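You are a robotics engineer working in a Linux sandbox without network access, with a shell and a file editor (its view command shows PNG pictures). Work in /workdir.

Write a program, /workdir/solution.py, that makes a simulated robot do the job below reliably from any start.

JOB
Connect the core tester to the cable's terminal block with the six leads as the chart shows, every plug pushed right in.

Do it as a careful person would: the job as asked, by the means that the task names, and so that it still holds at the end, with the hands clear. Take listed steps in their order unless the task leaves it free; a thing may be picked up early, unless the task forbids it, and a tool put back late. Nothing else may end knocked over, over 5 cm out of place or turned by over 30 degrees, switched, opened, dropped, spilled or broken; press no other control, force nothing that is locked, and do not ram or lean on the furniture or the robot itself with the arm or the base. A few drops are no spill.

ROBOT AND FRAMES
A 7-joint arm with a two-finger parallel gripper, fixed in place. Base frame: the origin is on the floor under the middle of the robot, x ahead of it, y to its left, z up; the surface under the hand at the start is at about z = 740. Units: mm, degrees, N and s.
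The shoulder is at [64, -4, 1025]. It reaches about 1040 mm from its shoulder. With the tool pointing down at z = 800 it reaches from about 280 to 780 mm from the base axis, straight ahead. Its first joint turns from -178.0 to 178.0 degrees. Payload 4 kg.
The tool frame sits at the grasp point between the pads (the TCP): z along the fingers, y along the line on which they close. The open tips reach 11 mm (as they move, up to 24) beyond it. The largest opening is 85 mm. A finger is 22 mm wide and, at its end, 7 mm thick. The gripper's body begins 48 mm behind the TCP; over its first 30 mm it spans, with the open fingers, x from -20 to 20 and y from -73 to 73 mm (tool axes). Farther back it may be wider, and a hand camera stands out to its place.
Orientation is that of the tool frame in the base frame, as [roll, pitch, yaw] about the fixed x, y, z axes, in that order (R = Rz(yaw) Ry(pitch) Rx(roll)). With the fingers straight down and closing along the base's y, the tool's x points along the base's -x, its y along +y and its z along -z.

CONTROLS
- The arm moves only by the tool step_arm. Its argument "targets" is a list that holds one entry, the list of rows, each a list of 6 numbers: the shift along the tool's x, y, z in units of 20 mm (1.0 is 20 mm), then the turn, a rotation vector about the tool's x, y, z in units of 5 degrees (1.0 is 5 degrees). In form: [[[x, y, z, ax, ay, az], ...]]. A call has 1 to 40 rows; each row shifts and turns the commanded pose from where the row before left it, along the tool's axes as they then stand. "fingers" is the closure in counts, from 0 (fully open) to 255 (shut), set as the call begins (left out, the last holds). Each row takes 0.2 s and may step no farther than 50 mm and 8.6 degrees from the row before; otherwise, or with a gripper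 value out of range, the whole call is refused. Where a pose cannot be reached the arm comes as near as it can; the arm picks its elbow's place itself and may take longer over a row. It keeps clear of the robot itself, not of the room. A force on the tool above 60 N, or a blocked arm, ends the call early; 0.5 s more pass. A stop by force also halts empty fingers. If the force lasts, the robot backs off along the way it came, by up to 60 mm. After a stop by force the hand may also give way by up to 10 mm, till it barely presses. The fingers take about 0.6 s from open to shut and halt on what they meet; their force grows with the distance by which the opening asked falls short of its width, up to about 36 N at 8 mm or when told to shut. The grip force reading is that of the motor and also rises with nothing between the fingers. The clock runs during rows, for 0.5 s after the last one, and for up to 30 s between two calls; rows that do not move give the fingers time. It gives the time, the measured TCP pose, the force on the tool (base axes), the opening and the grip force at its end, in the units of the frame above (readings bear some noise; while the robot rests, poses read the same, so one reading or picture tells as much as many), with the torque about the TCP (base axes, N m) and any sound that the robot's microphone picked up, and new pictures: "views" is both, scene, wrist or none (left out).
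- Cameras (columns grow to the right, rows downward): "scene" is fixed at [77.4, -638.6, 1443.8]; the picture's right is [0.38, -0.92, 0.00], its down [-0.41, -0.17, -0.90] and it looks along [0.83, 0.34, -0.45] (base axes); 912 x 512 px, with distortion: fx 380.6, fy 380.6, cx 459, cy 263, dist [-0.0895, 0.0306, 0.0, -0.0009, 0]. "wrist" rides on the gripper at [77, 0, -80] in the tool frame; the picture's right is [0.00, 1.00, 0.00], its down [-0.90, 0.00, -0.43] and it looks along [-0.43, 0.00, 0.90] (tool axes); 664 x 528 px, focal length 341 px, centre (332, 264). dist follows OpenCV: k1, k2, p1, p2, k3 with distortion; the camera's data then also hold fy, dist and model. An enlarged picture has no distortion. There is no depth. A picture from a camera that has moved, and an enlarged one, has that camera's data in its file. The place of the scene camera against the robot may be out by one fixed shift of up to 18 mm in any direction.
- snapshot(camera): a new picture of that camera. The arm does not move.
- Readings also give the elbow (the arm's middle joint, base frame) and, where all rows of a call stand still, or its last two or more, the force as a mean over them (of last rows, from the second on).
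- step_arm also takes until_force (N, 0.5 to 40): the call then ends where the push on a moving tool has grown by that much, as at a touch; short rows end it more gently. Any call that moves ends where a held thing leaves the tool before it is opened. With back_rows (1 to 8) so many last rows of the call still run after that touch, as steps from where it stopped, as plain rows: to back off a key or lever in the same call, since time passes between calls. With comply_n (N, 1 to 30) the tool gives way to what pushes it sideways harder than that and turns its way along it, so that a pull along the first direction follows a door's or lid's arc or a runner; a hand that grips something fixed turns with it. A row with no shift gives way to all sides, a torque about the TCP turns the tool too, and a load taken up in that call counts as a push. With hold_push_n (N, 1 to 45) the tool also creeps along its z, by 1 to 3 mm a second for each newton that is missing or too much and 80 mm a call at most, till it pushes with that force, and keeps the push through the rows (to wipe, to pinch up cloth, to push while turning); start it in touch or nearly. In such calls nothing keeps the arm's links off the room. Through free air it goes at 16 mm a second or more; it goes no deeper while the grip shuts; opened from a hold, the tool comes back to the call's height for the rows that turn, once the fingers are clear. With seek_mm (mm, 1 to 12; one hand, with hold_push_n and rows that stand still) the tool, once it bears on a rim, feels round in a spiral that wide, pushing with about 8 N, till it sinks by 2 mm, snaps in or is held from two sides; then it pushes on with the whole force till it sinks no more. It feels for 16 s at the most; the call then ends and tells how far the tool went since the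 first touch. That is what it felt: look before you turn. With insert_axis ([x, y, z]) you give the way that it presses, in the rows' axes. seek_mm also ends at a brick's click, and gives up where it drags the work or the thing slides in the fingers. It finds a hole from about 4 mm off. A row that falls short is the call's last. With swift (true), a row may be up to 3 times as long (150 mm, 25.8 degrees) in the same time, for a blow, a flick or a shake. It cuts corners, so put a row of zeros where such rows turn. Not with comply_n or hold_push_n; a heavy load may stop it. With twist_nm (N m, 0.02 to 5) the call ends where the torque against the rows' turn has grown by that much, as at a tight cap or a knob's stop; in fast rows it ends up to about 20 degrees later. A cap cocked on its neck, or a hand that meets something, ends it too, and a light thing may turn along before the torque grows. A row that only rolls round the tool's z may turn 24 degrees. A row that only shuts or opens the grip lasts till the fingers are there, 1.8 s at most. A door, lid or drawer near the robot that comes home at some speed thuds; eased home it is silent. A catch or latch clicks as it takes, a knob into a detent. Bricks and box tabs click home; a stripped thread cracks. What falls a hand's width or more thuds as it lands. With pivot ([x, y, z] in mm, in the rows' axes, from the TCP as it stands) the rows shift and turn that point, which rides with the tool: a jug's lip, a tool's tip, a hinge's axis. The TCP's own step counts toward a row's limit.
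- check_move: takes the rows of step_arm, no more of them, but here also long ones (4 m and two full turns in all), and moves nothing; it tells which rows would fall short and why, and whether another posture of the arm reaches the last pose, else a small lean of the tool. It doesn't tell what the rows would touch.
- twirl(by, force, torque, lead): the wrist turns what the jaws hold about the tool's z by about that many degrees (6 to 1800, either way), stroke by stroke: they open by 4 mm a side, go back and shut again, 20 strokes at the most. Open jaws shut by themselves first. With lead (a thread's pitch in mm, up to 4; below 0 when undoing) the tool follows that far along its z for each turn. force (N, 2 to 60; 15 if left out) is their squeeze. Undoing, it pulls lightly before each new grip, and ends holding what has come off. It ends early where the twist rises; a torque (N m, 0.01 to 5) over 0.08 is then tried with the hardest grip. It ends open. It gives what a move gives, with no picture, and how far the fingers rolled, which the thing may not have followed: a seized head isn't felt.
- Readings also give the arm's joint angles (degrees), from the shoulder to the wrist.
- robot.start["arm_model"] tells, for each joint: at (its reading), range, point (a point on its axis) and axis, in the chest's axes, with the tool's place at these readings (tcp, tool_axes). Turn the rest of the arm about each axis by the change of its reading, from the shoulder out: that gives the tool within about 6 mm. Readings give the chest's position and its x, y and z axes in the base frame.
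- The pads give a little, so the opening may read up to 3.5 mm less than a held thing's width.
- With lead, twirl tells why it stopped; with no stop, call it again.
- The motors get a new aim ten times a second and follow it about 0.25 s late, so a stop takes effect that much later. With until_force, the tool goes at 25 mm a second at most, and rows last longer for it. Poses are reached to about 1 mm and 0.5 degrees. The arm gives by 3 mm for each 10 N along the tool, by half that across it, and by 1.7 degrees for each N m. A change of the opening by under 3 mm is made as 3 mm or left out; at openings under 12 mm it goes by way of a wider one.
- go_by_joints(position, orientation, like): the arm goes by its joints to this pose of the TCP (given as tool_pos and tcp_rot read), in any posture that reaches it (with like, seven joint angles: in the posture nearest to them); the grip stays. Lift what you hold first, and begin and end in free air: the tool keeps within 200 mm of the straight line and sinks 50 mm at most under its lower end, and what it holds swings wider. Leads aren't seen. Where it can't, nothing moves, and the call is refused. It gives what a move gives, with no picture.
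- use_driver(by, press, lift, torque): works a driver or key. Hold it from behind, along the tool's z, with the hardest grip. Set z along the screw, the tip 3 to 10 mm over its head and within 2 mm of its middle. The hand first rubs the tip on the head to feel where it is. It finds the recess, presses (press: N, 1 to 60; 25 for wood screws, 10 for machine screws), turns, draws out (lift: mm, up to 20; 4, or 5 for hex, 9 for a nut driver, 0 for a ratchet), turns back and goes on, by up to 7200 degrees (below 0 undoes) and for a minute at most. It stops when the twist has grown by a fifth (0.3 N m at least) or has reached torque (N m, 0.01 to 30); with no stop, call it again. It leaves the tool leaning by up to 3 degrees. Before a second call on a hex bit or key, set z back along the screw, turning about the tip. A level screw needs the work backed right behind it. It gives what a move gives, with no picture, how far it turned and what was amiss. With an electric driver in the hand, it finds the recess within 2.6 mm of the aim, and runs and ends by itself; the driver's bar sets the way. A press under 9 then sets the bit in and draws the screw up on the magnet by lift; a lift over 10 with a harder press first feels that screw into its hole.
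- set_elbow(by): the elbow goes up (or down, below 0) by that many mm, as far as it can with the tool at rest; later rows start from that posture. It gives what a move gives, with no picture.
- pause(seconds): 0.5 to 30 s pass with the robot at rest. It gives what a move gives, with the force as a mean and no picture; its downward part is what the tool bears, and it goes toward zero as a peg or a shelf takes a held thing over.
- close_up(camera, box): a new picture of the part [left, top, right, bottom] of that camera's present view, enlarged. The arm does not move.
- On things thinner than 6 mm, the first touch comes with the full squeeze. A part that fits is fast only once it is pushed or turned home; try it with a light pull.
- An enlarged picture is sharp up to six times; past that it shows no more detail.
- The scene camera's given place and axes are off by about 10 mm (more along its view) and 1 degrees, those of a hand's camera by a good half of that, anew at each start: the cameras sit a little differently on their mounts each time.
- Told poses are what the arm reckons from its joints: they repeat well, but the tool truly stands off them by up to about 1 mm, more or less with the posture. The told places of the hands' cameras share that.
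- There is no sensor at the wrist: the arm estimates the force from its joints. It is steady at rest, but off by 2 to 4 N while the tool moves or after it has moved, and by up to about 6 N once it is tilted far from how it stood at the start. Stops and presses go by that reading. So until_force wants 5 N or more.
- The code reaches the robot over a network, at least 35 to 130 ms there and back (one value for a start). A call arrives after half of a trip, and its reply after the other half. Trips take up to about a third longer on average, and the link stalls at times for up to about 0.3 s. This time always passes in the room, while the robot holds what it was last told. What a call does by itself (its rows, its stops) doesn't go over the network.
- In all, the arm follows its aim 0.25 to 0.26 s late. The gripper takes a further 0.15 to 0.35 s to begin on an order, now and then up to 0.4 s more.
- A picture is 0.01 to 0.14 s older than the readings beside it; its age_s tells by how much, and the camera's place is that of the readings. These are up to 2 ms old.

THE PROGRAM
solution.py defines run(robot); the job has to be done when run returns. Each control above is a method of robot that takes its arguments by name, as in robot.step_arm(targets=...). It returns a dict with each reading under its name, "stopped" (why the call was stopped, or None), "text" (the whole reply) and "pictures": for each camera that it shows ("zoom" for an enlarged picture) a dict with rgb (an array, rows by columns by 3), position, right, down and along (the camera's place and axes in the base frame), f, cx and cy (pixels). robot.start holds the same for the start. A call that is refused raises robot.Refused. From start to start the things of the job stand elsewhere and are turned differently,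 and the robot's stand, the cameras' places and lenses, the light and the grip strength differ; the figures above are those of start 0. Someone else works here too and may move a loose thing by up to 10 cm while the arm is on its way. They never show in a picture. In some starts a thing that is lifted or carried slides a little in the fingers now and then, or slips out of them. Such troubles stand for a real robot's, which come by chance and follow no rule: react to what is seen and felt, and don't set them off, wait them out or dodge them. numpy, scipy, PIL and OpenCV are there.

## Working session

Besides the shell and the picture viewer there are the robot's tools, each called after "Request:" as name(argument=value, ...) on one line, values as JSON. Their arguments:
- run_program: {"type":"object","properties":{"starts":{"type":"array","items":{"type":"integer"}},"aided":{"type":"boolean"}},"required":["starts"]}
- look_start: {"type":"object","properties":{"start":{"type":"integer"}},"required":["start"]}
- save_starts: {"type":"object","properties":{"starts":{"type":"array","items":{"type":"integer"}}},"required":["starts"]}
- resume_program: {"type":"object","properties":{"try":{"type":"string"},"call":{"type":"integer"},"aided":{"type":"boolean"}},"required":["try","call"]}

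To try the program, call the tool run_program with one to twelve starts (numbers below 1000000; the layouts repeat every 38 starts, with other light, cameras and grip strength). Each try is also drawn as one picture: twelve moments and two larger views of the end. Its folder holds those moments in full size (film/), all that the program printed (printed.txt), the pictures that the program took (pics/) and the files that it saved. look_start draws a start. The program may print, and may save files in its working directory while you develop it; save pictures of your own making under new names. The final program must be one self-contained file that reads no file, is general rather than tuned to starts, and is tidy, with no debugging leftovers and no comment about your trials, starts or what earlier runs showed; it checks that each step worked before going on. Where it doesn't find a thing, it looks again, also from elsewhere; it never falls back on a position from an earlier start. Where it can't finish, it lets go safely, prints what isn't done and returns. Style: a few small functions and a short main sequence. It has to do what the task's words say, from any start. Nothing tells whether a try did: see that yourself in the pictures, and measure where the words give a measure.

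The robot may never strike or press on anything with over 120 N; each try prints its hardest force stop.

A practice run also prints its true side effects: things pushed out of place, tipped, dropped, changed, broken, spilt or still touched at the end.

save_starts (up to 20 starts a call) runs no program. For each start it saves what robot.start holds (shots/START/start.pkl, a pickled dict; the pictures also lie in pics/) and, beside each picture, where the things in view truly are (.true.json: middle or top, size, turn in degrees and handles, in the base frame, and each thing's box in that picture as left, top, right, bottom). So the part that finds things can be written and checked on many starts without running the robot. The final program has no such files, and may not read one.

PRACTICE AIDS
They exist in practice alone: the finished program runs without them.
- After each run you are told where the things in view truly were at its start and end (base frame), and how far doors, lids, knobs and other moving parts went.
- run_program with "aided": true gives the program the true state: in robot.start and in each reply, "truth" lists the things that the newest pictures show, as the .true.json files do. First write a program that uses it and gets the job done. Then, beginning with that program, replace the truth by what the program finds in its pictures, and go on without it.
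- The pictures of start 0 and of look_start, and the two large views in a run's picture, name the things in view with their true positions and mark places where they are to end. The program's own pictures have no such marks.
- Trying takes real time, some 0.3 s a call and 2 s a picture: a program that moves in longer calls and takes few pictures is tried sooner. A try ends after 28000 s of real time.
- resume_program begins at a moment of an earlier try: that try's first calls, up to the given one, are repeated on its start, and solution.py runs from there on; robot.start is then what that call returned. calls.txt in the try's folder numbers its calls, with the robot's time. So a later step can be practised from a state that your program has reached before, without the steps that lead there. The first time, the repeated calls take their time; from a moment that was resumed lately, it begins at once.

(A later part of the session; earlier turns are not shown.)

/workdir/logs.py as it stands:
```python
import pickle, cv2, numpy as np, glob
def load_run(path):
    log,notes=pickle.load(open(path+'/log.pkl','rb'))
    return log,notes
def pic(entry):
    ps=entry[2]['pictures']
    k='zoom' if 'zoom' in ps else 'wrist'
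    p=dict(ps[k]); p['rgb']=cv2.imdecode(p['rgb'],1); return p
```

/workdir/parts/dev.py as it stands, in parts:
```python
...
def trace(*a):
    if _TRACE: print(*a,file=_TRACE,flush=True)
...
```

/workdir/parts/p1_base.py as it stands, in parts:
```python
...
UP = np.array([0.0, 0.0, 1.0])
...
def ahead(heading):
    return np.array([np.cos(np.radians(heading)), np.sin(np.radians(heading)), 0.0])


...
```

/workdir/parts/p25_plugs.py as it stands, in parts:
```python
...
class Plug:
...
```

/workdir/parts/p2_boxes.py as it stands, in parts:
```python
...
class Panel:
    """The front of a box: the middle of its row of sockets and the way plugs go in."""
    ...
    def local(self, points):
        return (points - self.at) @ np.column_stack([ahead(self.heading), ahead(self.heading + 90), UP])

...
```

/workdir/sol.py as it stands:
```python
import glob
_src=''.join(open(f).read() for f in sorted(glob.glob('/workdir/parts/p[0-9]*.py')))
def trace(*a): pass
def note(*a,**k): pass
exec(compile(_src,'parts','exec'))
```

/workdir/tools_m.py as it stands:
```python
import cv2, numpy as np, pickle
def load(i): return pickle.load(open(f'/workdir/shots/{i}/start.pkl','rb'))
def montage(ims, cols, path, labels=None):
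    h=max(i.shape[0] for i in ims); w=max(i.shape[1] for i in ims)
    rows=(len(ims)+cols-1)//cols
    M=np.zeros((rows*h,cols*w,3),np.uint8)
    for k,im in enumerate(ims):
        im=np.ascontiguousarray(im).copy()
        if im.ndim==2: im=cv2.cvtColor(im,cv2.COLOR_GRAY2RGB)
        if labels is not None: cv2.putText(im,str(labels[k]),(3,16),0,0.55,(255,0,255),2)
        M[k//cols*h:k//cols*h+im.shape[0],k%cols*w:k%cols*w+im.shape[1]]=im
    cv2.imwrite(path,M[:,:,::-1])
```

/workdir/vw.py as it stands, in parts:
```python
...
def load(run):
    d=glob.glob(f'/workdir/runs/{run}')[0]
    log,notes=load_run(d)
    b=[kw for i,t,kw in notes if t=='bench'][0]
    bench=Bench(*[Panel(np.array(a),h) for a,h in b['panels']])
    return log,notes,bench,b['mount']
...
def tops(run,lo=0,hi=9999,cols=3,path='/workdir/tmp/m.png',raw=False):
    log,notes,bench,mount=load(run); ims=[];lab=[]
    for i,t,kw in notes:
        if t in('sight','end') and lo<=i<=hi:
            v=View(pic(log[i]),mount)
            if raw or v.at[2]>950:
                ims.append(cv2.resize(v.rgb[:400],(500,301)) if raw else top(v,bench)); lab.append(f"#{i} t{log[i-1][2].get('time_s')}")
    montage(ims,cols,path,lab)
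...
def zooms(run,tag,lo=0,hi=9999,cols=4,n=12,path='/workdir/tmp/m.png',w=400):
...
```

View /workdir/tmp/m.png

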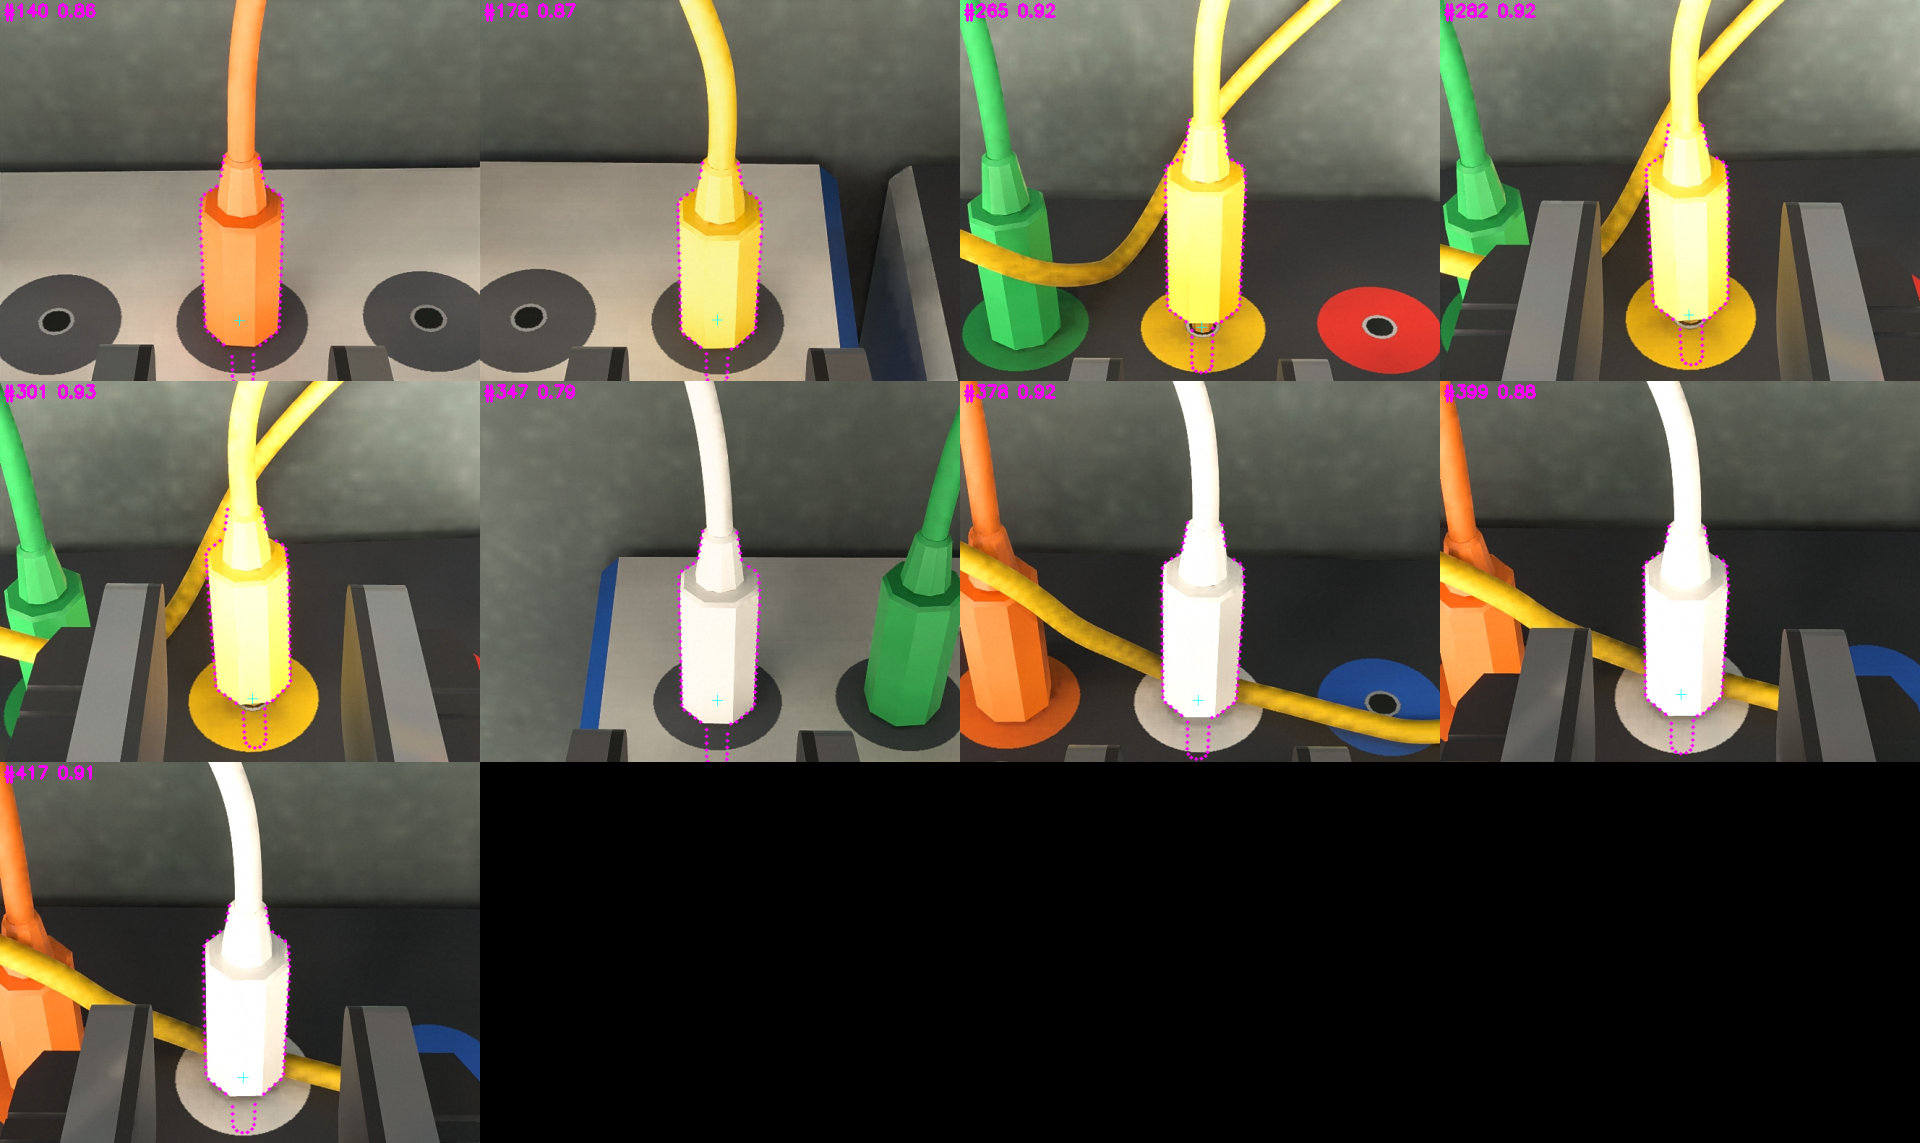

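```bash
cd /workdir && grep -E "^tow|^next|^connect|stopped|left the" runs/013_start8/trace.txt | sed -n 8,26p | cut -c1-210 | sed 's/J \[[^]]*\]//'; python3 -c "
from vw import *
tops('013_start8',140,250,cols=4,raw=True)
"; ls runs/013_start8/film | head -20
```

```text
connect orange 1
next yellow [ 124. -274.    7.] -21 t 201.0
tow yellow [ 124. -274.    7.] by [  56. -303.   25.] to [-210. -310.   33.] lands [-153. -264.   25.]
next yellow [-164. -279.    7.] 19 t 222.0
connect yellow 1
next yellow [ -14. -274.    7.] -93 t 255.4
tow yellow [ -14. -274.    7.] by [-92. -96.  25.] to [-120.  -85.   33.] lands [-231. -247.   25.]
      #190 t271.4 n21 [473.8, 23.7, 864.0] [179.8, 5.0, -106.6] F [5.6, 3.5, -14.6] w 1.9  stops so far: 1, the hardest at 71 N stopped in row 9: the force on the tool passed
next yellow [ -33. -251.    7.] -104 t 284.1
tow yellow [ -33. -251.    7.] by [-136. -126.   25.] to [-225.   50.   33.] lands [-117.  172.   25.]
      #210 t307.3 n9 [416.5, 178.4, 900.5] [-176.9, 1.7, -154.5] F [9.7, -15.6, -15.1] w 31.2  stops so far: 2, the hardest at 71 N stopped in row 5: the force on the tool p
      #212 t308.9 n6 [409.8, 142.1, 934.6] [179.7, 1.3, -166.1] F [-3.7, -3.4, 0.3] w 29.2  stops so far: 2, the hardest at 71 N stopped in row 3: the held thing left the to
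next yellow [-115. -113.    7.] -27 t 322.6
tow yellow [-115. -113.    7.] by [-176.   -1.   25.] to [-240.  -10.   33.] lands [-218. -138.   25.]
next yellow [-180. -126.    8.] -31 t 349.0
connect yellow 0
      #278 t408.1 n4 [512.0, 263.7, 803.2] [179.6, 8.9, 177.5] F [-5.4, -3.2, 4.3] w 7.6  stops so far: 3, the hardest at 71 N stopped in row 4: the arm was blocked; the comman
      #297 t432.3 n3 [512.3, 264.6, 803.2] [179.8, 8.5, 176.7] F [-6.3, -4.8, 3.0] w 7.6  stops so far: 4, the hardest at 71 N stopped in row 3: the arm was blocked; the comman
      #315 t456.6 n4 [512.5, 264.1, 803.2] [179.7, 9.2, 177.3] F [-7.1, -3.7, 4.6] w 7.6  stops so far: 5, the hardest at 71 N stopped in row 4: the arm was blocked; the comman
00_0s.png
01_47s.png
02_82s.png
03_115s.png
04_162s.png
05_227s.png
06_359s.png
07_497s.png
08_644s.png
09_757s.png
10_886s.png
11_1017s.png
```

View /workdir/tmp/m.png

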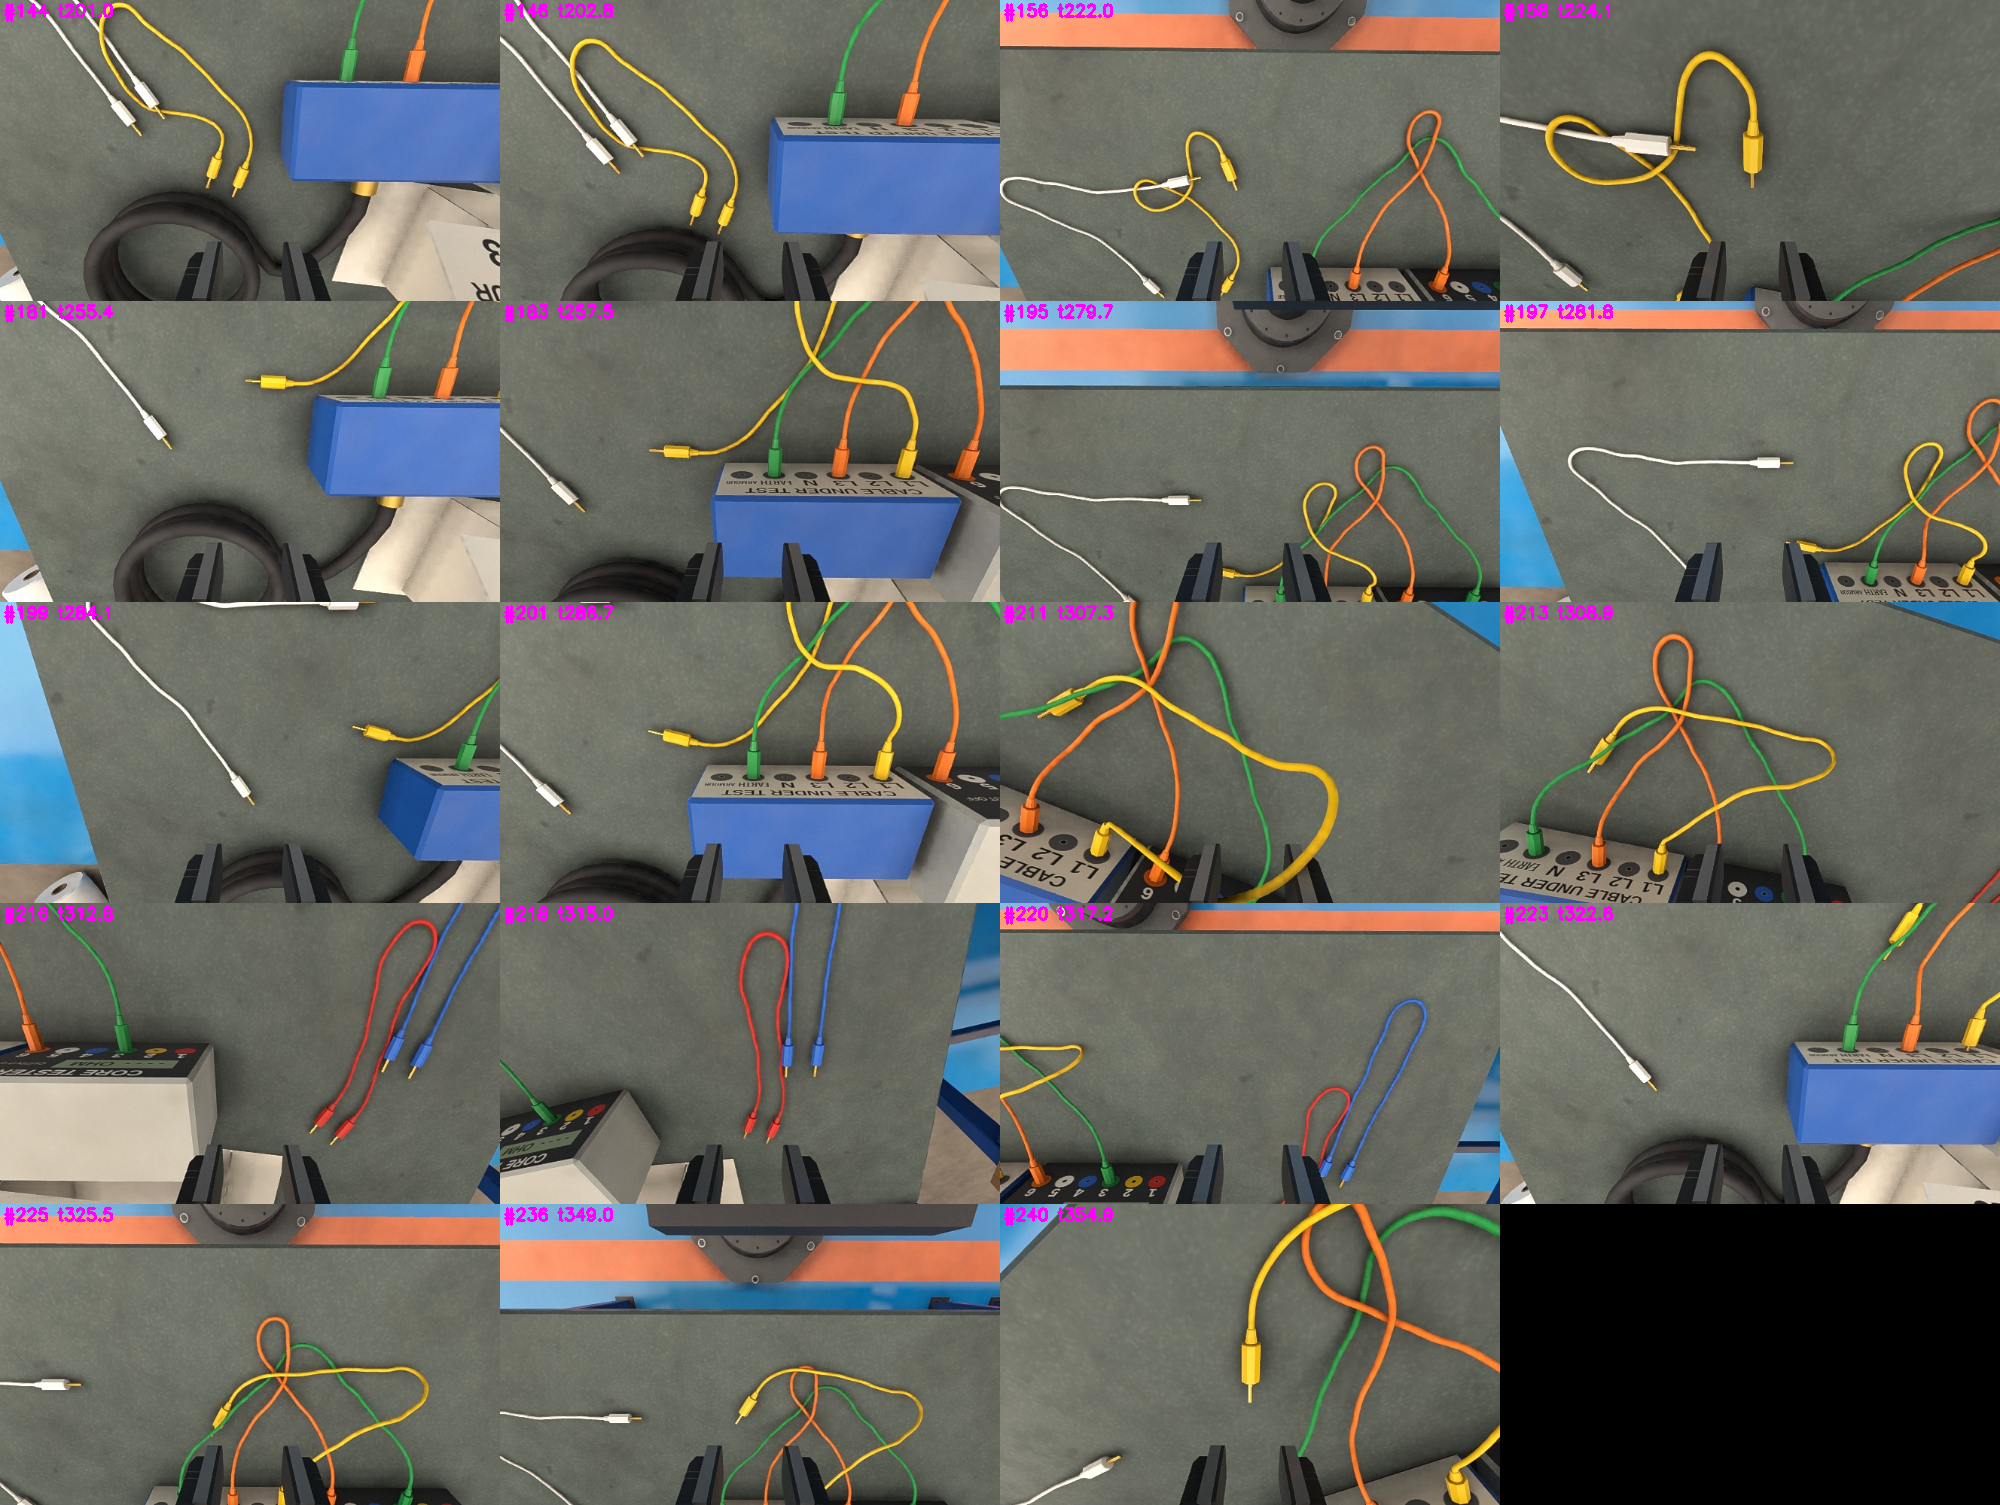

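```bash
cd /workdir && cat > t_comp.py <<'EOF'
from vw import *
import re
rows=[]
for d in sorted(glob.glob('runs/013_*')):
    if d.endswith('start1'): continue
    log,notes,bench,mount=load(d.split('/')[-1])
    L=open(d+'/trace.txt').read().split('\n'); seq=[]; 
    for k,l in enumerate(L):
        if l.startswith('   push'):
            i=int(L[k-1].split()[0][1:]); seq.append(i)
        elif seq and not l.strip().startswith('#') :
            h=bench.frame.heading; B=np.column_stack([ahead(h),ahead(h+90),UP])
            i0=seq[0]-1
            while log[i0][0]!='step_arm': i0-=1
            r0=log[i0][2]; R0=Rotation.from_euler('xyz',r0['tcp_rot'],degrees=True)
            pre=[i for i in seq if 'snap' in str(log[i][2].get('heard'))]
            if pre and pre[0]>seq[0]:
                i=pre[0]-1; r=log[i][2]
                F=(np.array(r['ft_force'])-r0['ft_force'])@B; T=(np.array(r['torque'])-r0['torque'])@B
                rot=(Rotation.from_euler('xyz',r['tcp_rot'],degrees=True)*R0.inv()).as_rotvec(degrees=True)@B
                rows.append((d[-7:],i-i0,F,T,rot,bench.frame.local(np.array(r['tool_pos']))[1]))
            seq=[]
rows.sort(key=lambda r:r[2][0])
for r in rows[:14]+rows[40:46]+rows[-8:]: print(r[0],r[1],'F',r[2].round(0),'T',r[3].round(2),'rot',r[4].round(1),'v',round(r[5]))
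import collections
by=collections.defaultdict(list)
for r in rows: by[round(r[5]/33-.08*np.sign(r[5]))].append(round(-r[2][0]))
for k in sorted(by): print(k,by[k])
EOF
python3 t_comp.py; python3 -c "
from vw import *
zooms('013_start8','seat',676,760,n=3,w=480,cols=4)
"
```

```text
_start5 9 F [-35.   7.  12.] T [-0.    0.26  0.1 ] rot [-0.5  3.5  0.1] v -196
_start8 9 F [-32.  -4.   8.] T [-0.03  0.74 -0.06] rot [-0.7  2.   0.2] v 63
start13 6 F [-32.  -4.  10.] T [-0.21  0.66 -0.07] rot [-0.5  2.3  0.1] v 64
start11 6 F [-30.  -4.   9.] T [-0.07  0.52 -0.1 ] rot [-0.5  2.1 -0.1] v 31
_start3 6 F [-28.  -1.   9.] T [0.21 0.46 0.02] rot [-0.1  2.1 -0.1] v -97
_start6 5 F [-28.  -4.   9.] T [-0.04  0.63 -0.29] rot [-0.4  2.1  0.1] v 30
_start0 6 F [-27.  -3.  10.] T [0.47 0.21 0.1 ] rot [-0.3  2.   0. ] v -195
_start0 6 F [-27.  -3.   8.] T [-0.36  0.41 -0.3 ] rot [-0.5  2.1 -0.1] v -64
_start5 5 F [-27.  -3.   8.] T [-0.07 -0.31 -0.34] rot [-0.5  1.2 -0.1] v 30
start11 6 F [-26.  -1.   7.] T [ 0.    0.41 -0.06] rot [-0.2  2.3  0.3] v -97
start10 6 F [-26.   2.   7.] T [0.01 0.45 0.17] rot [0.1 1.8 0.1] v -196
start12 6 F [-26.  -2.   6.] T [ 0.02  0.52 -0.04] rot [-0.2  1.6  0.1] v 97
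_start8 6 F [-26.   0.   8.] T [ 0.27  0.62 -0.17] rot [ 0.1  2.1 -0.1] v -196
_start6 6 F [-25.  -6.   7.] T [-0.03  0.51  0.03] rot [-0.5  1.6  0.3] v 196
start12 5 F [-17.   1.   3.] T [0.08 0.26 0.01] rot [ 0.   1.1 -0. ] v -196
_start8 4 F [-16.  -2.   4.] T [ 0.15 -0.42 -0.04] rot [-0.2  0.5 -0. ] v 97
start11 4 F [-16.  -4.   5.] T [-0.04  0.09 -0.25] rot [-0.3  0.9  0. ] v 197
start10 4 F [-16.  -1.   6.] T [-0.06  0.09 -0.01] rot [-0.1  0.6  0.1] v 30
start13 4 F [-16.  -1.   6.] T [ 0.19  0.24 -0.03] rot [-0.1  0.9 -0. ] v -163
start12 4 F [-15.  -1.   4.] T [-0.17  0.1  -0.11] rot [-0.2  0.9  0. ] v 30
_start8 4 F [-6. -2.  2.] T [-0.02  0.56 -0.15] rot [-0.1  0.4  0.1] v 196
start12 3 F [-6.  2.  2.] T [-0.43 -0.01 -0.03] rot [0.  0.2 0.1] v -63
_start5 3 F [-6. -1.  2.] T [ 0.08  0.39 -0.04] rot [0.  0.3 0.1] v 129
_start0 3 F [-6. -1.  1.] T [ 0.05  0.07 -0.06] rot [-0.1  0.2  0.1] v -129
start12 3 F [-5. -1.  1.] T [-0.08  0.03 -0.04] rot [-0.2  0.3 -0.1] v 162
_start3 3 F [-5. -2.  2.] T [ 0.03  0.21 -0.17] rot [-0.2 -0.1 -0.1] v 162
_start9 3 F [-5. -1. -0.] T [0.28 0.42 0.24] rot [-0.   0.1 -0.2] v -196
_start0 3 F [-5. -3.  1.] T [ 0.02  0.2  -0.01] rot [-0.1  0.4 -0. ] v 162
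-6 [35, 27, 26, 26, 20, 17, 10, 9, 9, 8, 5]
-5 [20, 19, 16, 15, 14, 13, 13, 12, 10, 9, 9]
-4 [15, 14, 14, 13, 10, 7, 7, 6, 6, 6, 6]
-3 [28, 26, 21, 13, 12, 9, 8, 8, 8, 8, 8]
-2 [27, 24, 22, 18, 15, 14, 14, 12, 11, 7, 6]
-1 [22, 20, 20, 18, 18, 13, 12, 12, 10, 9, 8]
1 [30, 28, 27, 23, 18, 18, 16, 15, 10, 9, 8]
2 [32, 32, 25, 15, 14, 13, 12, 9, 8, 7, 6]
3 [26, 25, 23, 21, 20, 16, 14, 9, 8, 8, 7]
4 [21, 17, 15, 15, 14, 10, 9, 9, 8, 8, 6]
5 [17, 15, 15, 13, 11, 10, 7, 5, 5, 5]
6 [25, 22, 20, 17, 16, 13, 11, 11, 10, 6, 6]
```

View /workdir/tmp/m.png

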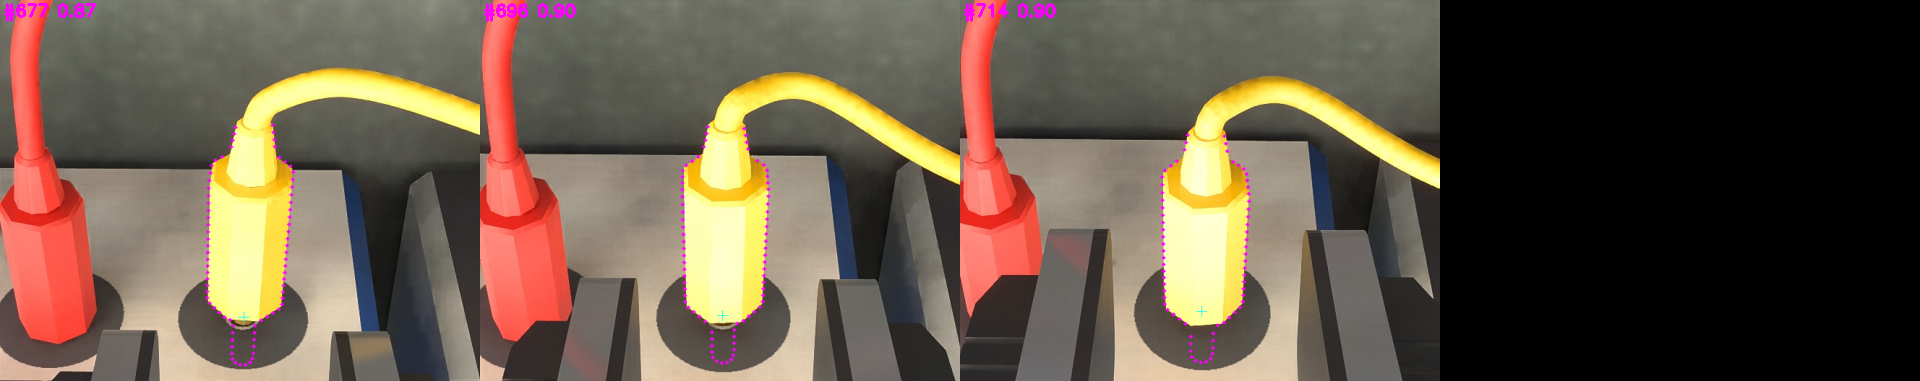

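```bash
cd /workdir && cat > t_comp2.py <<'EOF'
from vw import *
from scipy.optimize import nnls
A=[];b=[];Js=[]
def jac(model,q):
    J=model['joints'] if 'joints' in model else model
    pts=[np.array(j['point'],float) for j in J]; ax=[np.array(j['axis'],float) for j in J]; tcp=np.array(model['tcp'],float)
    for k,j in enumerate(J):
        R=Rotation.from_rotvec(ax[k]*np.radians(q[k]-j['at'])).as_matrix()
        for m in range(k+1,7): pts[m]=pts[k]+R@(pts[m]-pts[k]); ax[m]=R@ax[m]
        tcp=pts[k]+R@(tcp-pts[k])
    return np.array([[*np.cross(a,tcp-p)/1000,*a] for a,p in zip(ax,pts)]).T
for d in sorted(glob.glob('runs/013_*')):
    if d.endswith('start1'): continue
    log,notes,bench,mount=load(d.split('/')[-1]); model=log[0][2]['arm_model']
    L=open(d+'/trace.txt').read().split('\n')
    h=bench.frame.heading; B=np.column_stack([ahead(h),ahead(h+90),UP]); B6=np.kron(np.eye(2),B)
    for k,l in enumerate(L):
        if l.startswith('   push') and L[k-2].startswith('   push'):
            i=int(L[k-1].split()[0][1:]); r,r0=log[i][2],log[i-1][2]
            if r['stopped'] or np.linalg.norm(r['ft_force'])>38: continue
            R,R0=[Rotation.from_euler('xyz',x['tcp_rot'],degrees=True) for x in (r,r0)]
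            cmd=np.array(log[i][1]['targets'][0]).sum(0); step=np.linalg.norm(cmd[:3])*20*ahead(h)
            D=np.r_[(step-(np.array(r['tool_pos'])-r0['tool_pos']))/1000,-(R*R0.inv()).as_rotvec()]
            W=-np.r_[np.array(r['ft_force'])-r0['ft_force'],np.array(r['torque'])-r0['torque']]
            if W[:3]@ahead(h)<5: continue
            J=jac(model,r['joint angles']); w=np.array([1,1,1,.3,.3,.3])[:,None]
            A.append(w*J*(J.T@W)); b.append(w[:,0]*D); Js.append(B6.T@J)
A=np.vstack(A);b=np.concatenate(b); c,res=nnls(A,b); print('kp',(1/np.maximum(c,1e-9)).round(),'rms mm',res/np.sqrt(len(b))*1000,len(Js))
Cs=np.array([J@np.diag(c)@J.T for J in Js]); np.set_printoptions(suppress=True,linewidth=150)
S=np.array([1000]*3+[57.3]*3)[:,None]
print((Cs.mean(0)*S).round(3)); print((Cs.std(0)*S).round(3)[:,:3])
EOF
python3 t_comp2.py
```

```text
Traceback (most recent call last):
  File "/workdir/t_comp2.py", line 26, in <module>
    J=jac(model,r['joint angles']); w=np.array([1,1,1,.3,.3,.3])[:,None]
  File "/workdir/t_comp2.py", line 6, in jac
    pts=[np.array(j['point'],float) for j in J]; ax=[np.array(j['axis'],float) for j in J]; tcp=np.array(model['tcp'],float)
                  ~^^^^^^^^^
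TypeError: string indices must be integers, not 'str'
```

```bash
cd /workdir && python3 -c "
from vw import *
log,notes,bench,mount=load('013_start0'); print(str(log[0][2]['arm_model'])[:700])"
```

```text
{'at': [48.41, 15.07, 1.54, 86.54, -0.37, 78.37, 133.13], 'range': [[-175.0, 175.0], [-126.0, 126.0], [-175.0, 175.0], [2.0, 145.0], [-175.0, 175.0], [-117.0, 117.0], [-175.0, 175.0]], 'point': [[60.0, 0.0, -128.4], [64.0, -3.6, 0.0], [105.1, 33.1, 203.1], [136.8, 78.4, 406.2], [271.8, 231.7, 364.3], [342.6, 307.5, 343.0], [342.6, 307.6, 175.5]], 'axis': [[0.0, 0.0, 1.0], [-0.7479, 0.6638, 0.0], [-0.1726, -0.1945, -0.9656], [-0.7304, 0.683, -0.007], [-0.6701, -0.7145, 0.2012], [-0.7295, 0.684, -0.0006], [-0.0007, 0.0001, 1.0]], 'slides': [False, False, False, False, False, False, False], 'tcp': [342.7, 307.6, 33.5], 'tool_axes': [[-1.0, 0.0004, -0.0007], [0.0004, 1.0, -0.0001], [0.0007, -0.0
```

```bash
cd /workdir && python3 - <<'EOF'
s=open('t_comp2.py').read()
s=s.replace("J=model['joints'] if 'joints' in model else model","J=[dict(at=a,point=p,axis=x) for a,p,x in zip(model['at'],model['point'],model['axis'])]")
open('t_comp2.py','w').write(s)
EOF
python3 t_comp2.py
```

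```text
kp [1.070e+03 1.000e+09 1.009e+03 7.140e+02 3.130e+02 4.410e+02 2.410e+02] rms mm 0.7080052358213347 340
[[ 0.512 -0.044  0.188  0.104 -1.052 -0.09 ]
 [-0.044  0.706  0.094  1.045 -0.146  0.759]
 [ 0.188  0.094  0.124  0.208 -0.421  0.042]
 [ 0.006  0.06   0.012  0.19  -0.015 -0.071]
 [-0.06  -0.008 -0.024 -0.015  0.154 -0.048]
 [-0.005  0.043  0.002 -0.071 -0.048  0.398]]
[[0.033 0.067 0.026]
 [0.067 0.062 0.029]
 [0.026 0.029 0.019]
 [0.003 0.006 0.003]
 [0.005 0.005 0.004]
 [0.008 0.004 0.002]]
```

```bash
cd /workdir && for s in 9 2 3 5; do echo == $s; awk '/^      #/{n=$1} /^tow|^FAILED|^no tow/{print n, $0}' runs/013_start$s/trace.txt | tr -s ' ' | sed 's/ [0-9.]*\]/]/g' | cut -c1-120; done; python3 -c "
from vw import *
tops('013_start9',318,500,cols=5,raw=True)
"
```

```text
== 9
#96 tow green [-143. -192.] by [-195. -204.] to [-225. -145.] lands [-174. -134.]
#314 tow red [-44. 227.] by [-83. 192.] to [-195. 200.] lands [-156. 233.]
#327 tow red [-147. 234.] by [-190. 165.] to [-240. 185.] lands [-215. 261.]
#342 tow red [-207. 259.] by [-231. 195.] to [-270. 260.] lands [-260. 326.]
#356 tow red [-271. 319.] by [-256. 251.] to [-225. 275.] lands [-181. 327.]
#368 FAILED red not held
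#371 tow red [-177. 321.] by [-203. 262.] to [-240. 335.] lands [-228. 396.]
#386 tow red [-219. 370.] by [-230. 309.] to [-180. 350.] lands [-155. 406.]
#398 FAILED red not held
#401 tow red [-147. 392.] by [-172. 341.] to [-225. 395.] lands [-212. 448.]
#417 tow red [-187. 408.] by [-209. 353.] to [-270. 380.] lands [-263. 437.]
#433 tow red [-229. 403.] by [-244. 352.] to [-195. 440.] lands [-197. 491.]
#455 FAILED red not held
== 2
#241 tow red [ 71. 254.] by [ -6. 253.] to [-165. 335.] lands [-98. 339.]
#254 tow red [-80. 314.] by [-214. 356.] to [-285. 305.] lands [-151. 270.]
#268 tow red [-131. 310.] by [-208. 298.] to [-225. 365.] lands [-151. 386.]
== 3
#145 tow white [ 15. -243.] by [-196. -203.] to [-285. -205.] lands [-111. -328.]
#158 tow white [ -75. -214.] by [-286. -205.] to [-285. -265.] lands [ -89. -341.]
#171 tow white [-111. -215.] by [-141. -262.] to [-195. -340.] lands [-143. -322.]
#211 tow green [ -63. -242.] by [-161. -234.] to [-270. -235.] lands [-180. -270.]
#223 tow green [-204. -303.] by [-236. -261.] to [-225. -190.] lands [-194. -231.]
#259 tow white [-137. -326.] by [-206. -313.] to [-240. -370.] lands [-175. -392.]
== 5
#113 FAILED orange held
#146 tow orange [-107. 269.] by [-147. 230.] to [-240. 230.] lands [-202. 268.]
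#240 tow red [117. 277.] by [ 57. 303.] to [-90. 365.] lands [-27. 373.]
#253 tow red [ 65. 286.] by [-11. 265.] to [-210. 350.] lands [-142. 363.]
#267 tow red [-129. 367.] by [-171. 346.] to [-195. 425.] lands [-153. 441.]
#344 tow yellow [ -37. -422.] by [ -86. -431.] to [-195. -535.] lands [-147. -529.]
#416 FAILED yellow held
#421 tow yellow [-28. 168.] by [-76. 137.] to [-210. 185.] lands [-161. 213.]
```

View /workdir/tmp/m.png

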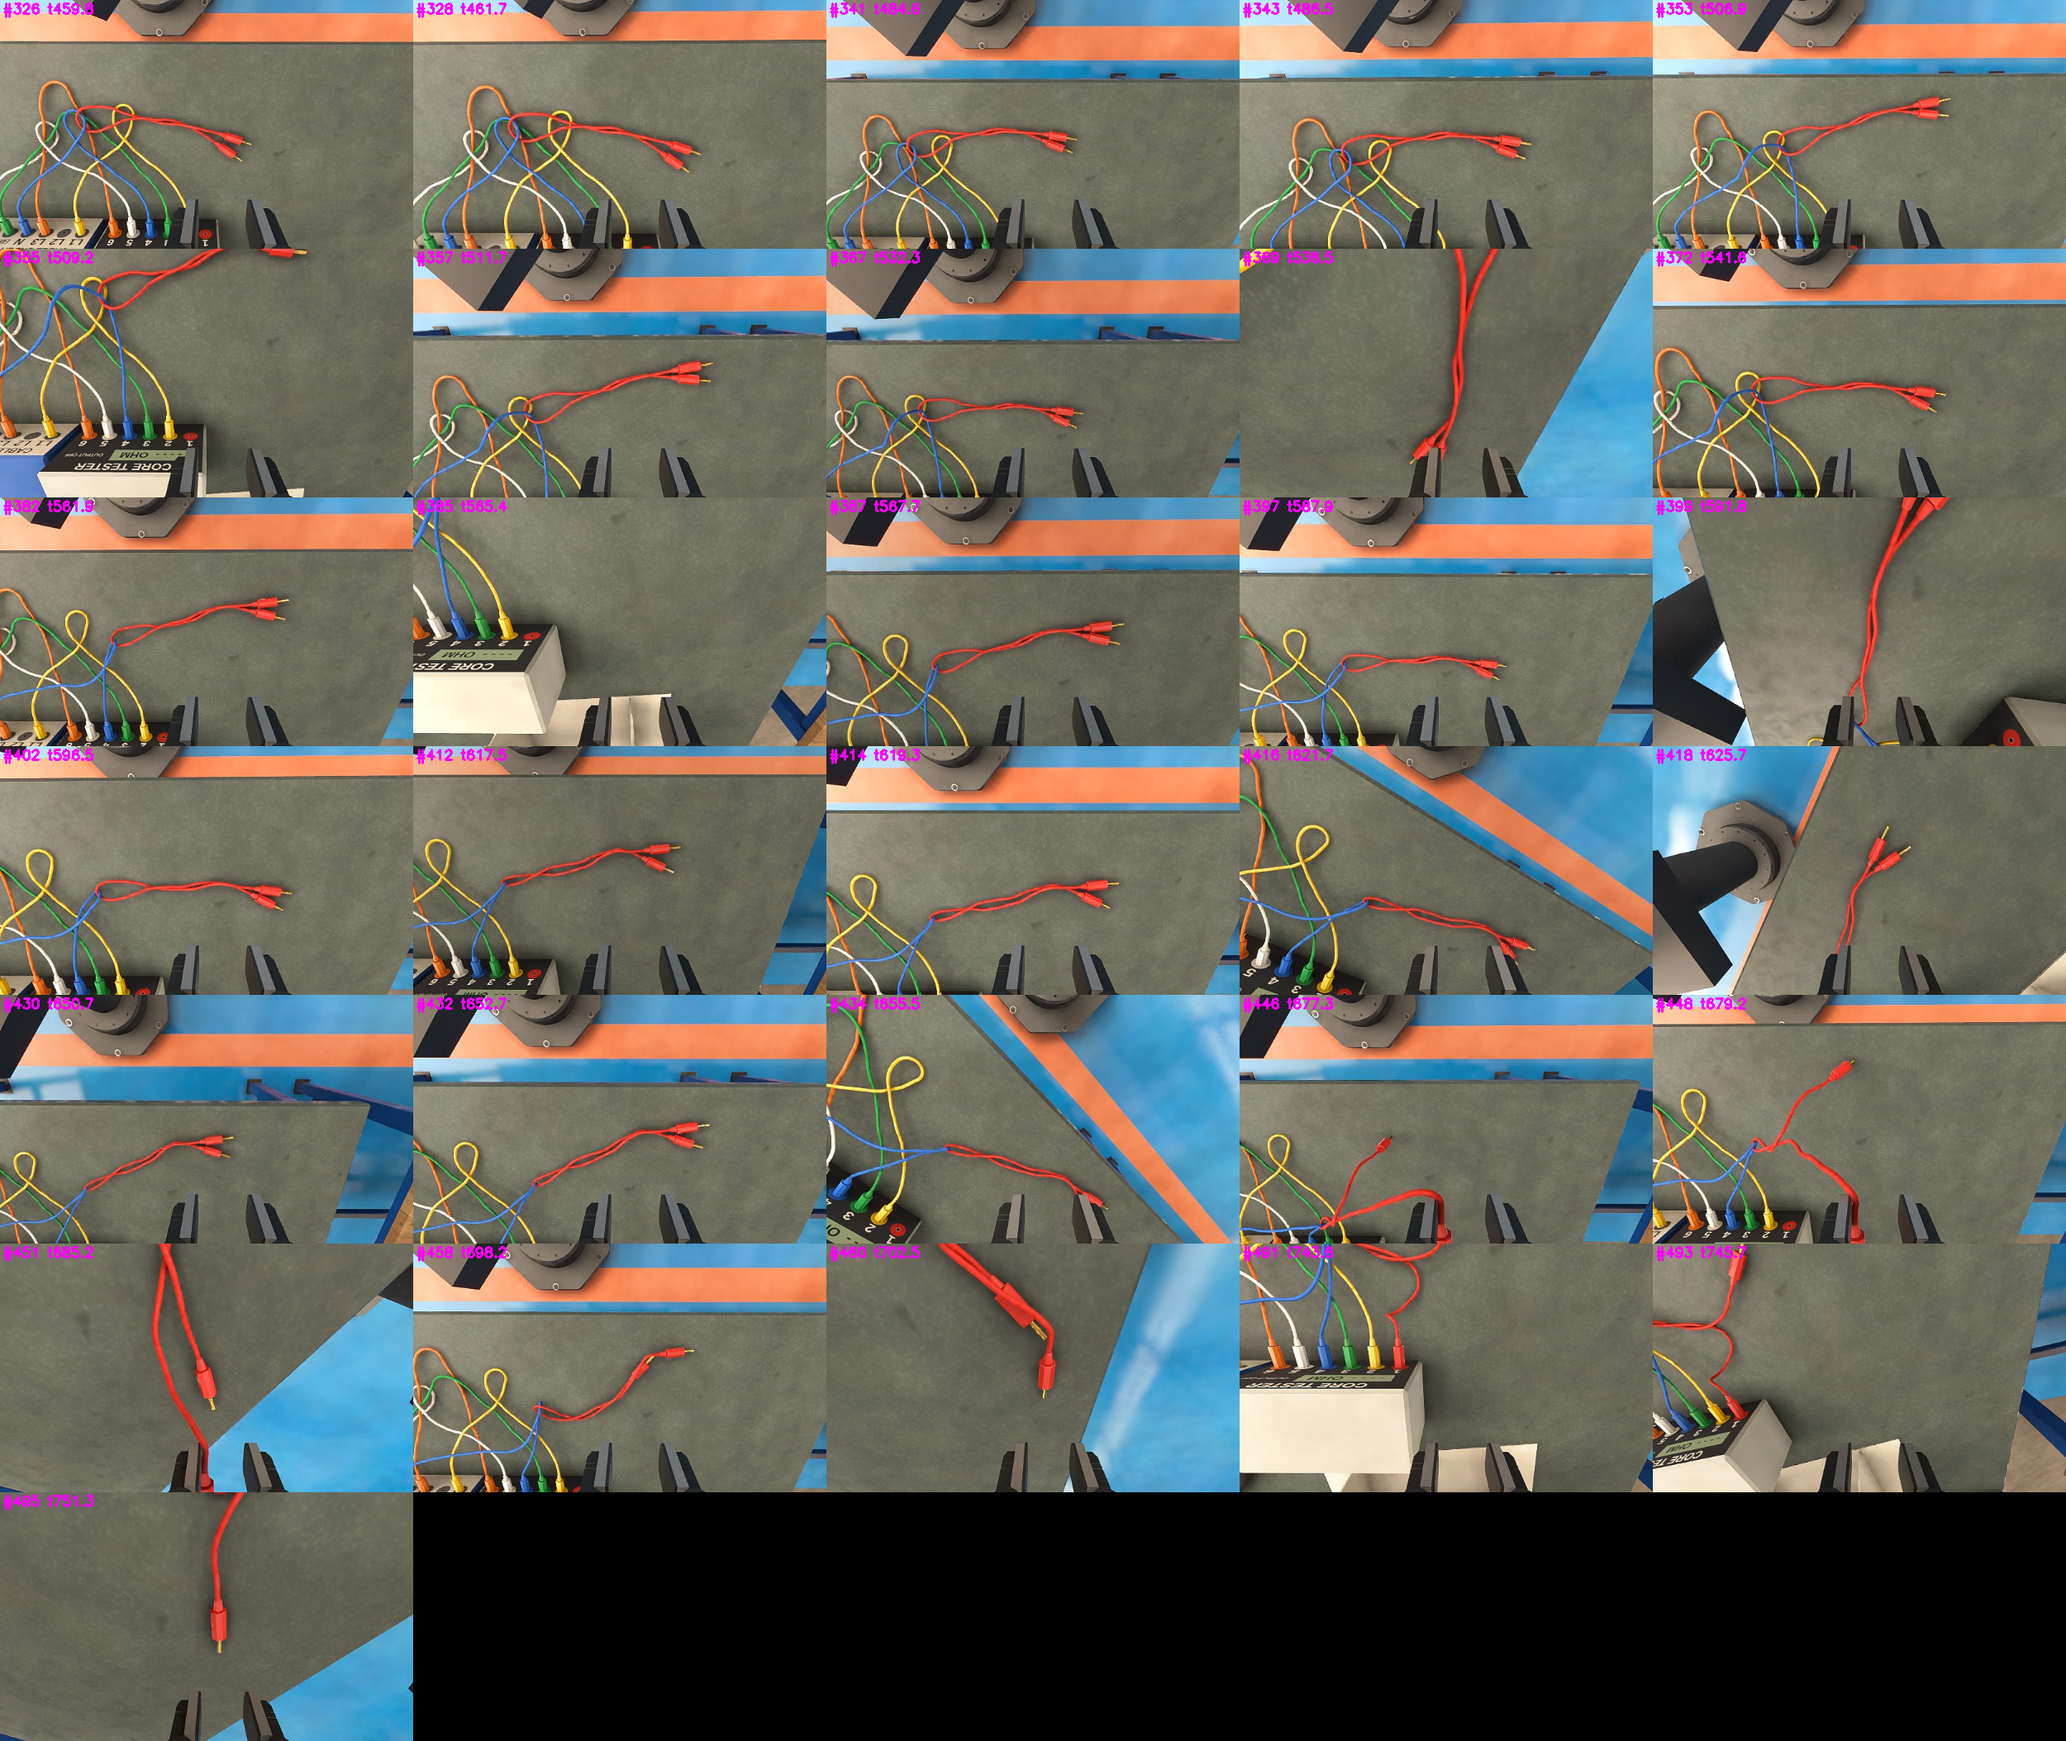

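```bash
cd /workdir && cat > t_held2.py <<'EOF'
from vw import *
import pickle
cases=[]
for d in sorted(glob.glob(sys.argv[1])):
    if d.endswith('013_start1'): continue
    log,notes,bench,mount=load(d.split('/')[-1])
    for i,t,kw in notes:
        if t=='held':
            g=Plug(**kw['guess']); T=[x for x in log[i][2].get('truth',[]) if x['name']==g.colour+' plug']
            T=min(T,key=lambda x:np.linalg.norm(x['centre']-g.at),default=None)
            if T is not None and np.linalg.norm(T['centre']-g.at)>25: T=None
            cases.append(dict(run=d[5:],i=i,pic=log[i][2]['pictures'],mount=mount,guess=kw['guess'],best=kw['best'],socket=kw['socket'],pin=kw.get('pin',True),T=T,hand=log[i-1][2]['tool_pos'],rot=log[i-1][2]['tcp_rot'],w=log[i-1][2]['grip_width']))
pickle.dump(cases,open(sys.argv[2],'wb'))
print(len(cases))
for c in cases:
    if c['T'] and c['pin']:
        g,b=Plug(**c['guess']),Plug(**c['best']); s=Panel(**c['socket']); T=np.array(c['T']['centre'])
        eg,eb=s.local(g.at)-s.local(T),s.local(b.at)-s.local(T); tp=90-c['T']['tilt']
        if max(np.abs(eb).max(),np.abs(eg).max())>2.4 or abs(tp-b.pitch)>5: print(c['run'],c['i'],g.colour,'guess err',eg.round(1),round(g.pitch-tp),'best err',eb.round(1),round(b.pitch-tp),'fit',round(b.fit,2),'true pitch',tp)
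EOF
python3 t_held2.py 'runs/013_*' tmp/held13.pkl
```

```text
277
013_start11 49 red guess err [2.  2.6 0.3] 0 best err [ 2.8  2.8 -0.2] 0 fit 0.78 true pitch 0
013_start11 77 red guess err [0.4 3.1 0.8] 0 best err [1.3 3.2 0.4] 0 fit 0.73 true pitch 0
013_start11 104 green guess err [ 3.8  1.9 -0.5] 0 best err [ 4.2  1.9 -0.8] 1 fit 0.83 true pitch 0
013_start11 144 green guess err [3.  3.5 0.6] 0 best err [ 2.7  3.7 -0.1] 1 fit 0.72 true pitch 0
013_start11 238 blue guess err [ 1.6  3.9 -0. ] 0 best err [ 2.5  4.1 -0.1] 1 fit 0.83 true pitch 0
013_start11 264 blue guess err [ 1.7  2.1 -0.2] 0 best err [ 2.6  2.7 -0.2] 0 fit 0.79 true pitch 0
013_start11 289 yellow guess err [0.4 2.4 1.3] 0 best err [2.4 2.7 0.3] 0 fit 0.79 true pitch 0
013_start11 313 yellow guess err [0.9 3.2 0.8] 0 best err [1.2 3.7 0.3] 0 fit 0.69 true pitch 0
013_start11 364 white guess err [2.8 1.4 0.9] 0 best err [2.6 1.6 0.5] 0 fit 0.74 true pitch 0
013_start11 389 white guess err [1.9 2.8 1.1] 0 best err [1.7 2.8 0.4] 0 fit 0.76 true pitch 0
013_start13 157 red guess err [ 0.7  0.1 -0.3] 0 best err [ 2.5  0.5 -1.4] 1 fit 0.87 true pitch 0
013_start13 312 white guess err [0.  0.7 2.9] 0 best err [-2.5  0.4  2.5] -3 fit 0.62 true pitch 0
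013_start2 318 red guess err [ 0.4 -0.2 -3.2] -14 best err [ 4.5  0.  -3.1] -26 fit 0.83 true pitch 14
013_start2 375 yellow guess err [0.3 0.  0. ] 4 best err [ 0.6  0.3 -0.2] 7 fit 0.72 true pitch -4
013_start3 97 red guess err [ 0.8  0.9 -0.4] 0 best err [ 2.5  0.9 -1.6] 0 fit 0.84 true pitch 0
013_start3 124 red guess err [ 2.   1.2 -0.8] 0 best err [ 2.6  1.2 -1.3] 0 fit 0.8 true pitch 0
013_start3 193 green guess err [ 2.   0.8 -0.3] 0 best err [ 2.5  0.9 -0.7] 1 fit 0.84 true pitch 0
013_start3 242 green guess err [3.1 1.3 0.3] 0 best err [ 1.6  1.4 -0.8] 0 fit 0.85 true pitch 0
013_start3 283 blue guess err [ 1.5  0.8 -0.2] 0 best err [ 3.3  1.  -1.1] 0 fit 0.87 true pitch 0
013_start3 313 blue guess err [ 1.6  0.3 -0.2] 0 best err [ 2.7  0.5 -0.9] 0 fit 0.71 true pitch 0
013_start3 392 yellow guess err [ 1.2  0.4 -0.2] 0 best err [ 2.9  0.8 -1.2] 0 fit 0.77 true pitch 0
013_start5 297 red guess err [ 2.9 -0.3 -0.5] 14 best err [ 2.5 -0.4 -1.7] 29 fit 0.75 true pitch -14
013_start5 374 yellow guess err [ 1.9 -0.3  0.2] 13 best err [ 2.   0.2 -0.8] 26 fit 0.75 true pitch -13
013_start5 402 yellow guess err [0.6 0.1 0. ] 0 best err [2.3 0.2 0.5] -21 fit 0.73 true pitch 0
013_start6 233 blue guess err [ 0.2 -1.1  0.3] 0 best err [ 2.6 -1.5 -0.7] 1 fit 0.89 true pitch 0
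013_start8 164 yellow guess err [ 0.5  0.2 -0.7] -3 best err [ 1.4  0.4 -1.4] -6 fit 0.74 true pitch 3
013_start8 247 yellow guess err [ 1.5  0.1 -1.2] 5 best err [ 2.7  0.4 -2. ] 11 fit 0.79 true pitch -5
013_start9 466 red guess err [ 1.7 -0.1 -2.8] -14 best err [ 3.3 -0.  -2.1] -27 fit 0.66 true pitch 14
013_start9 474 red guess err [-3.8 -0.3  0.8] 1 best err [-3.3 -0.1  0.9] -1 fit 0.76 true pitch -1
```

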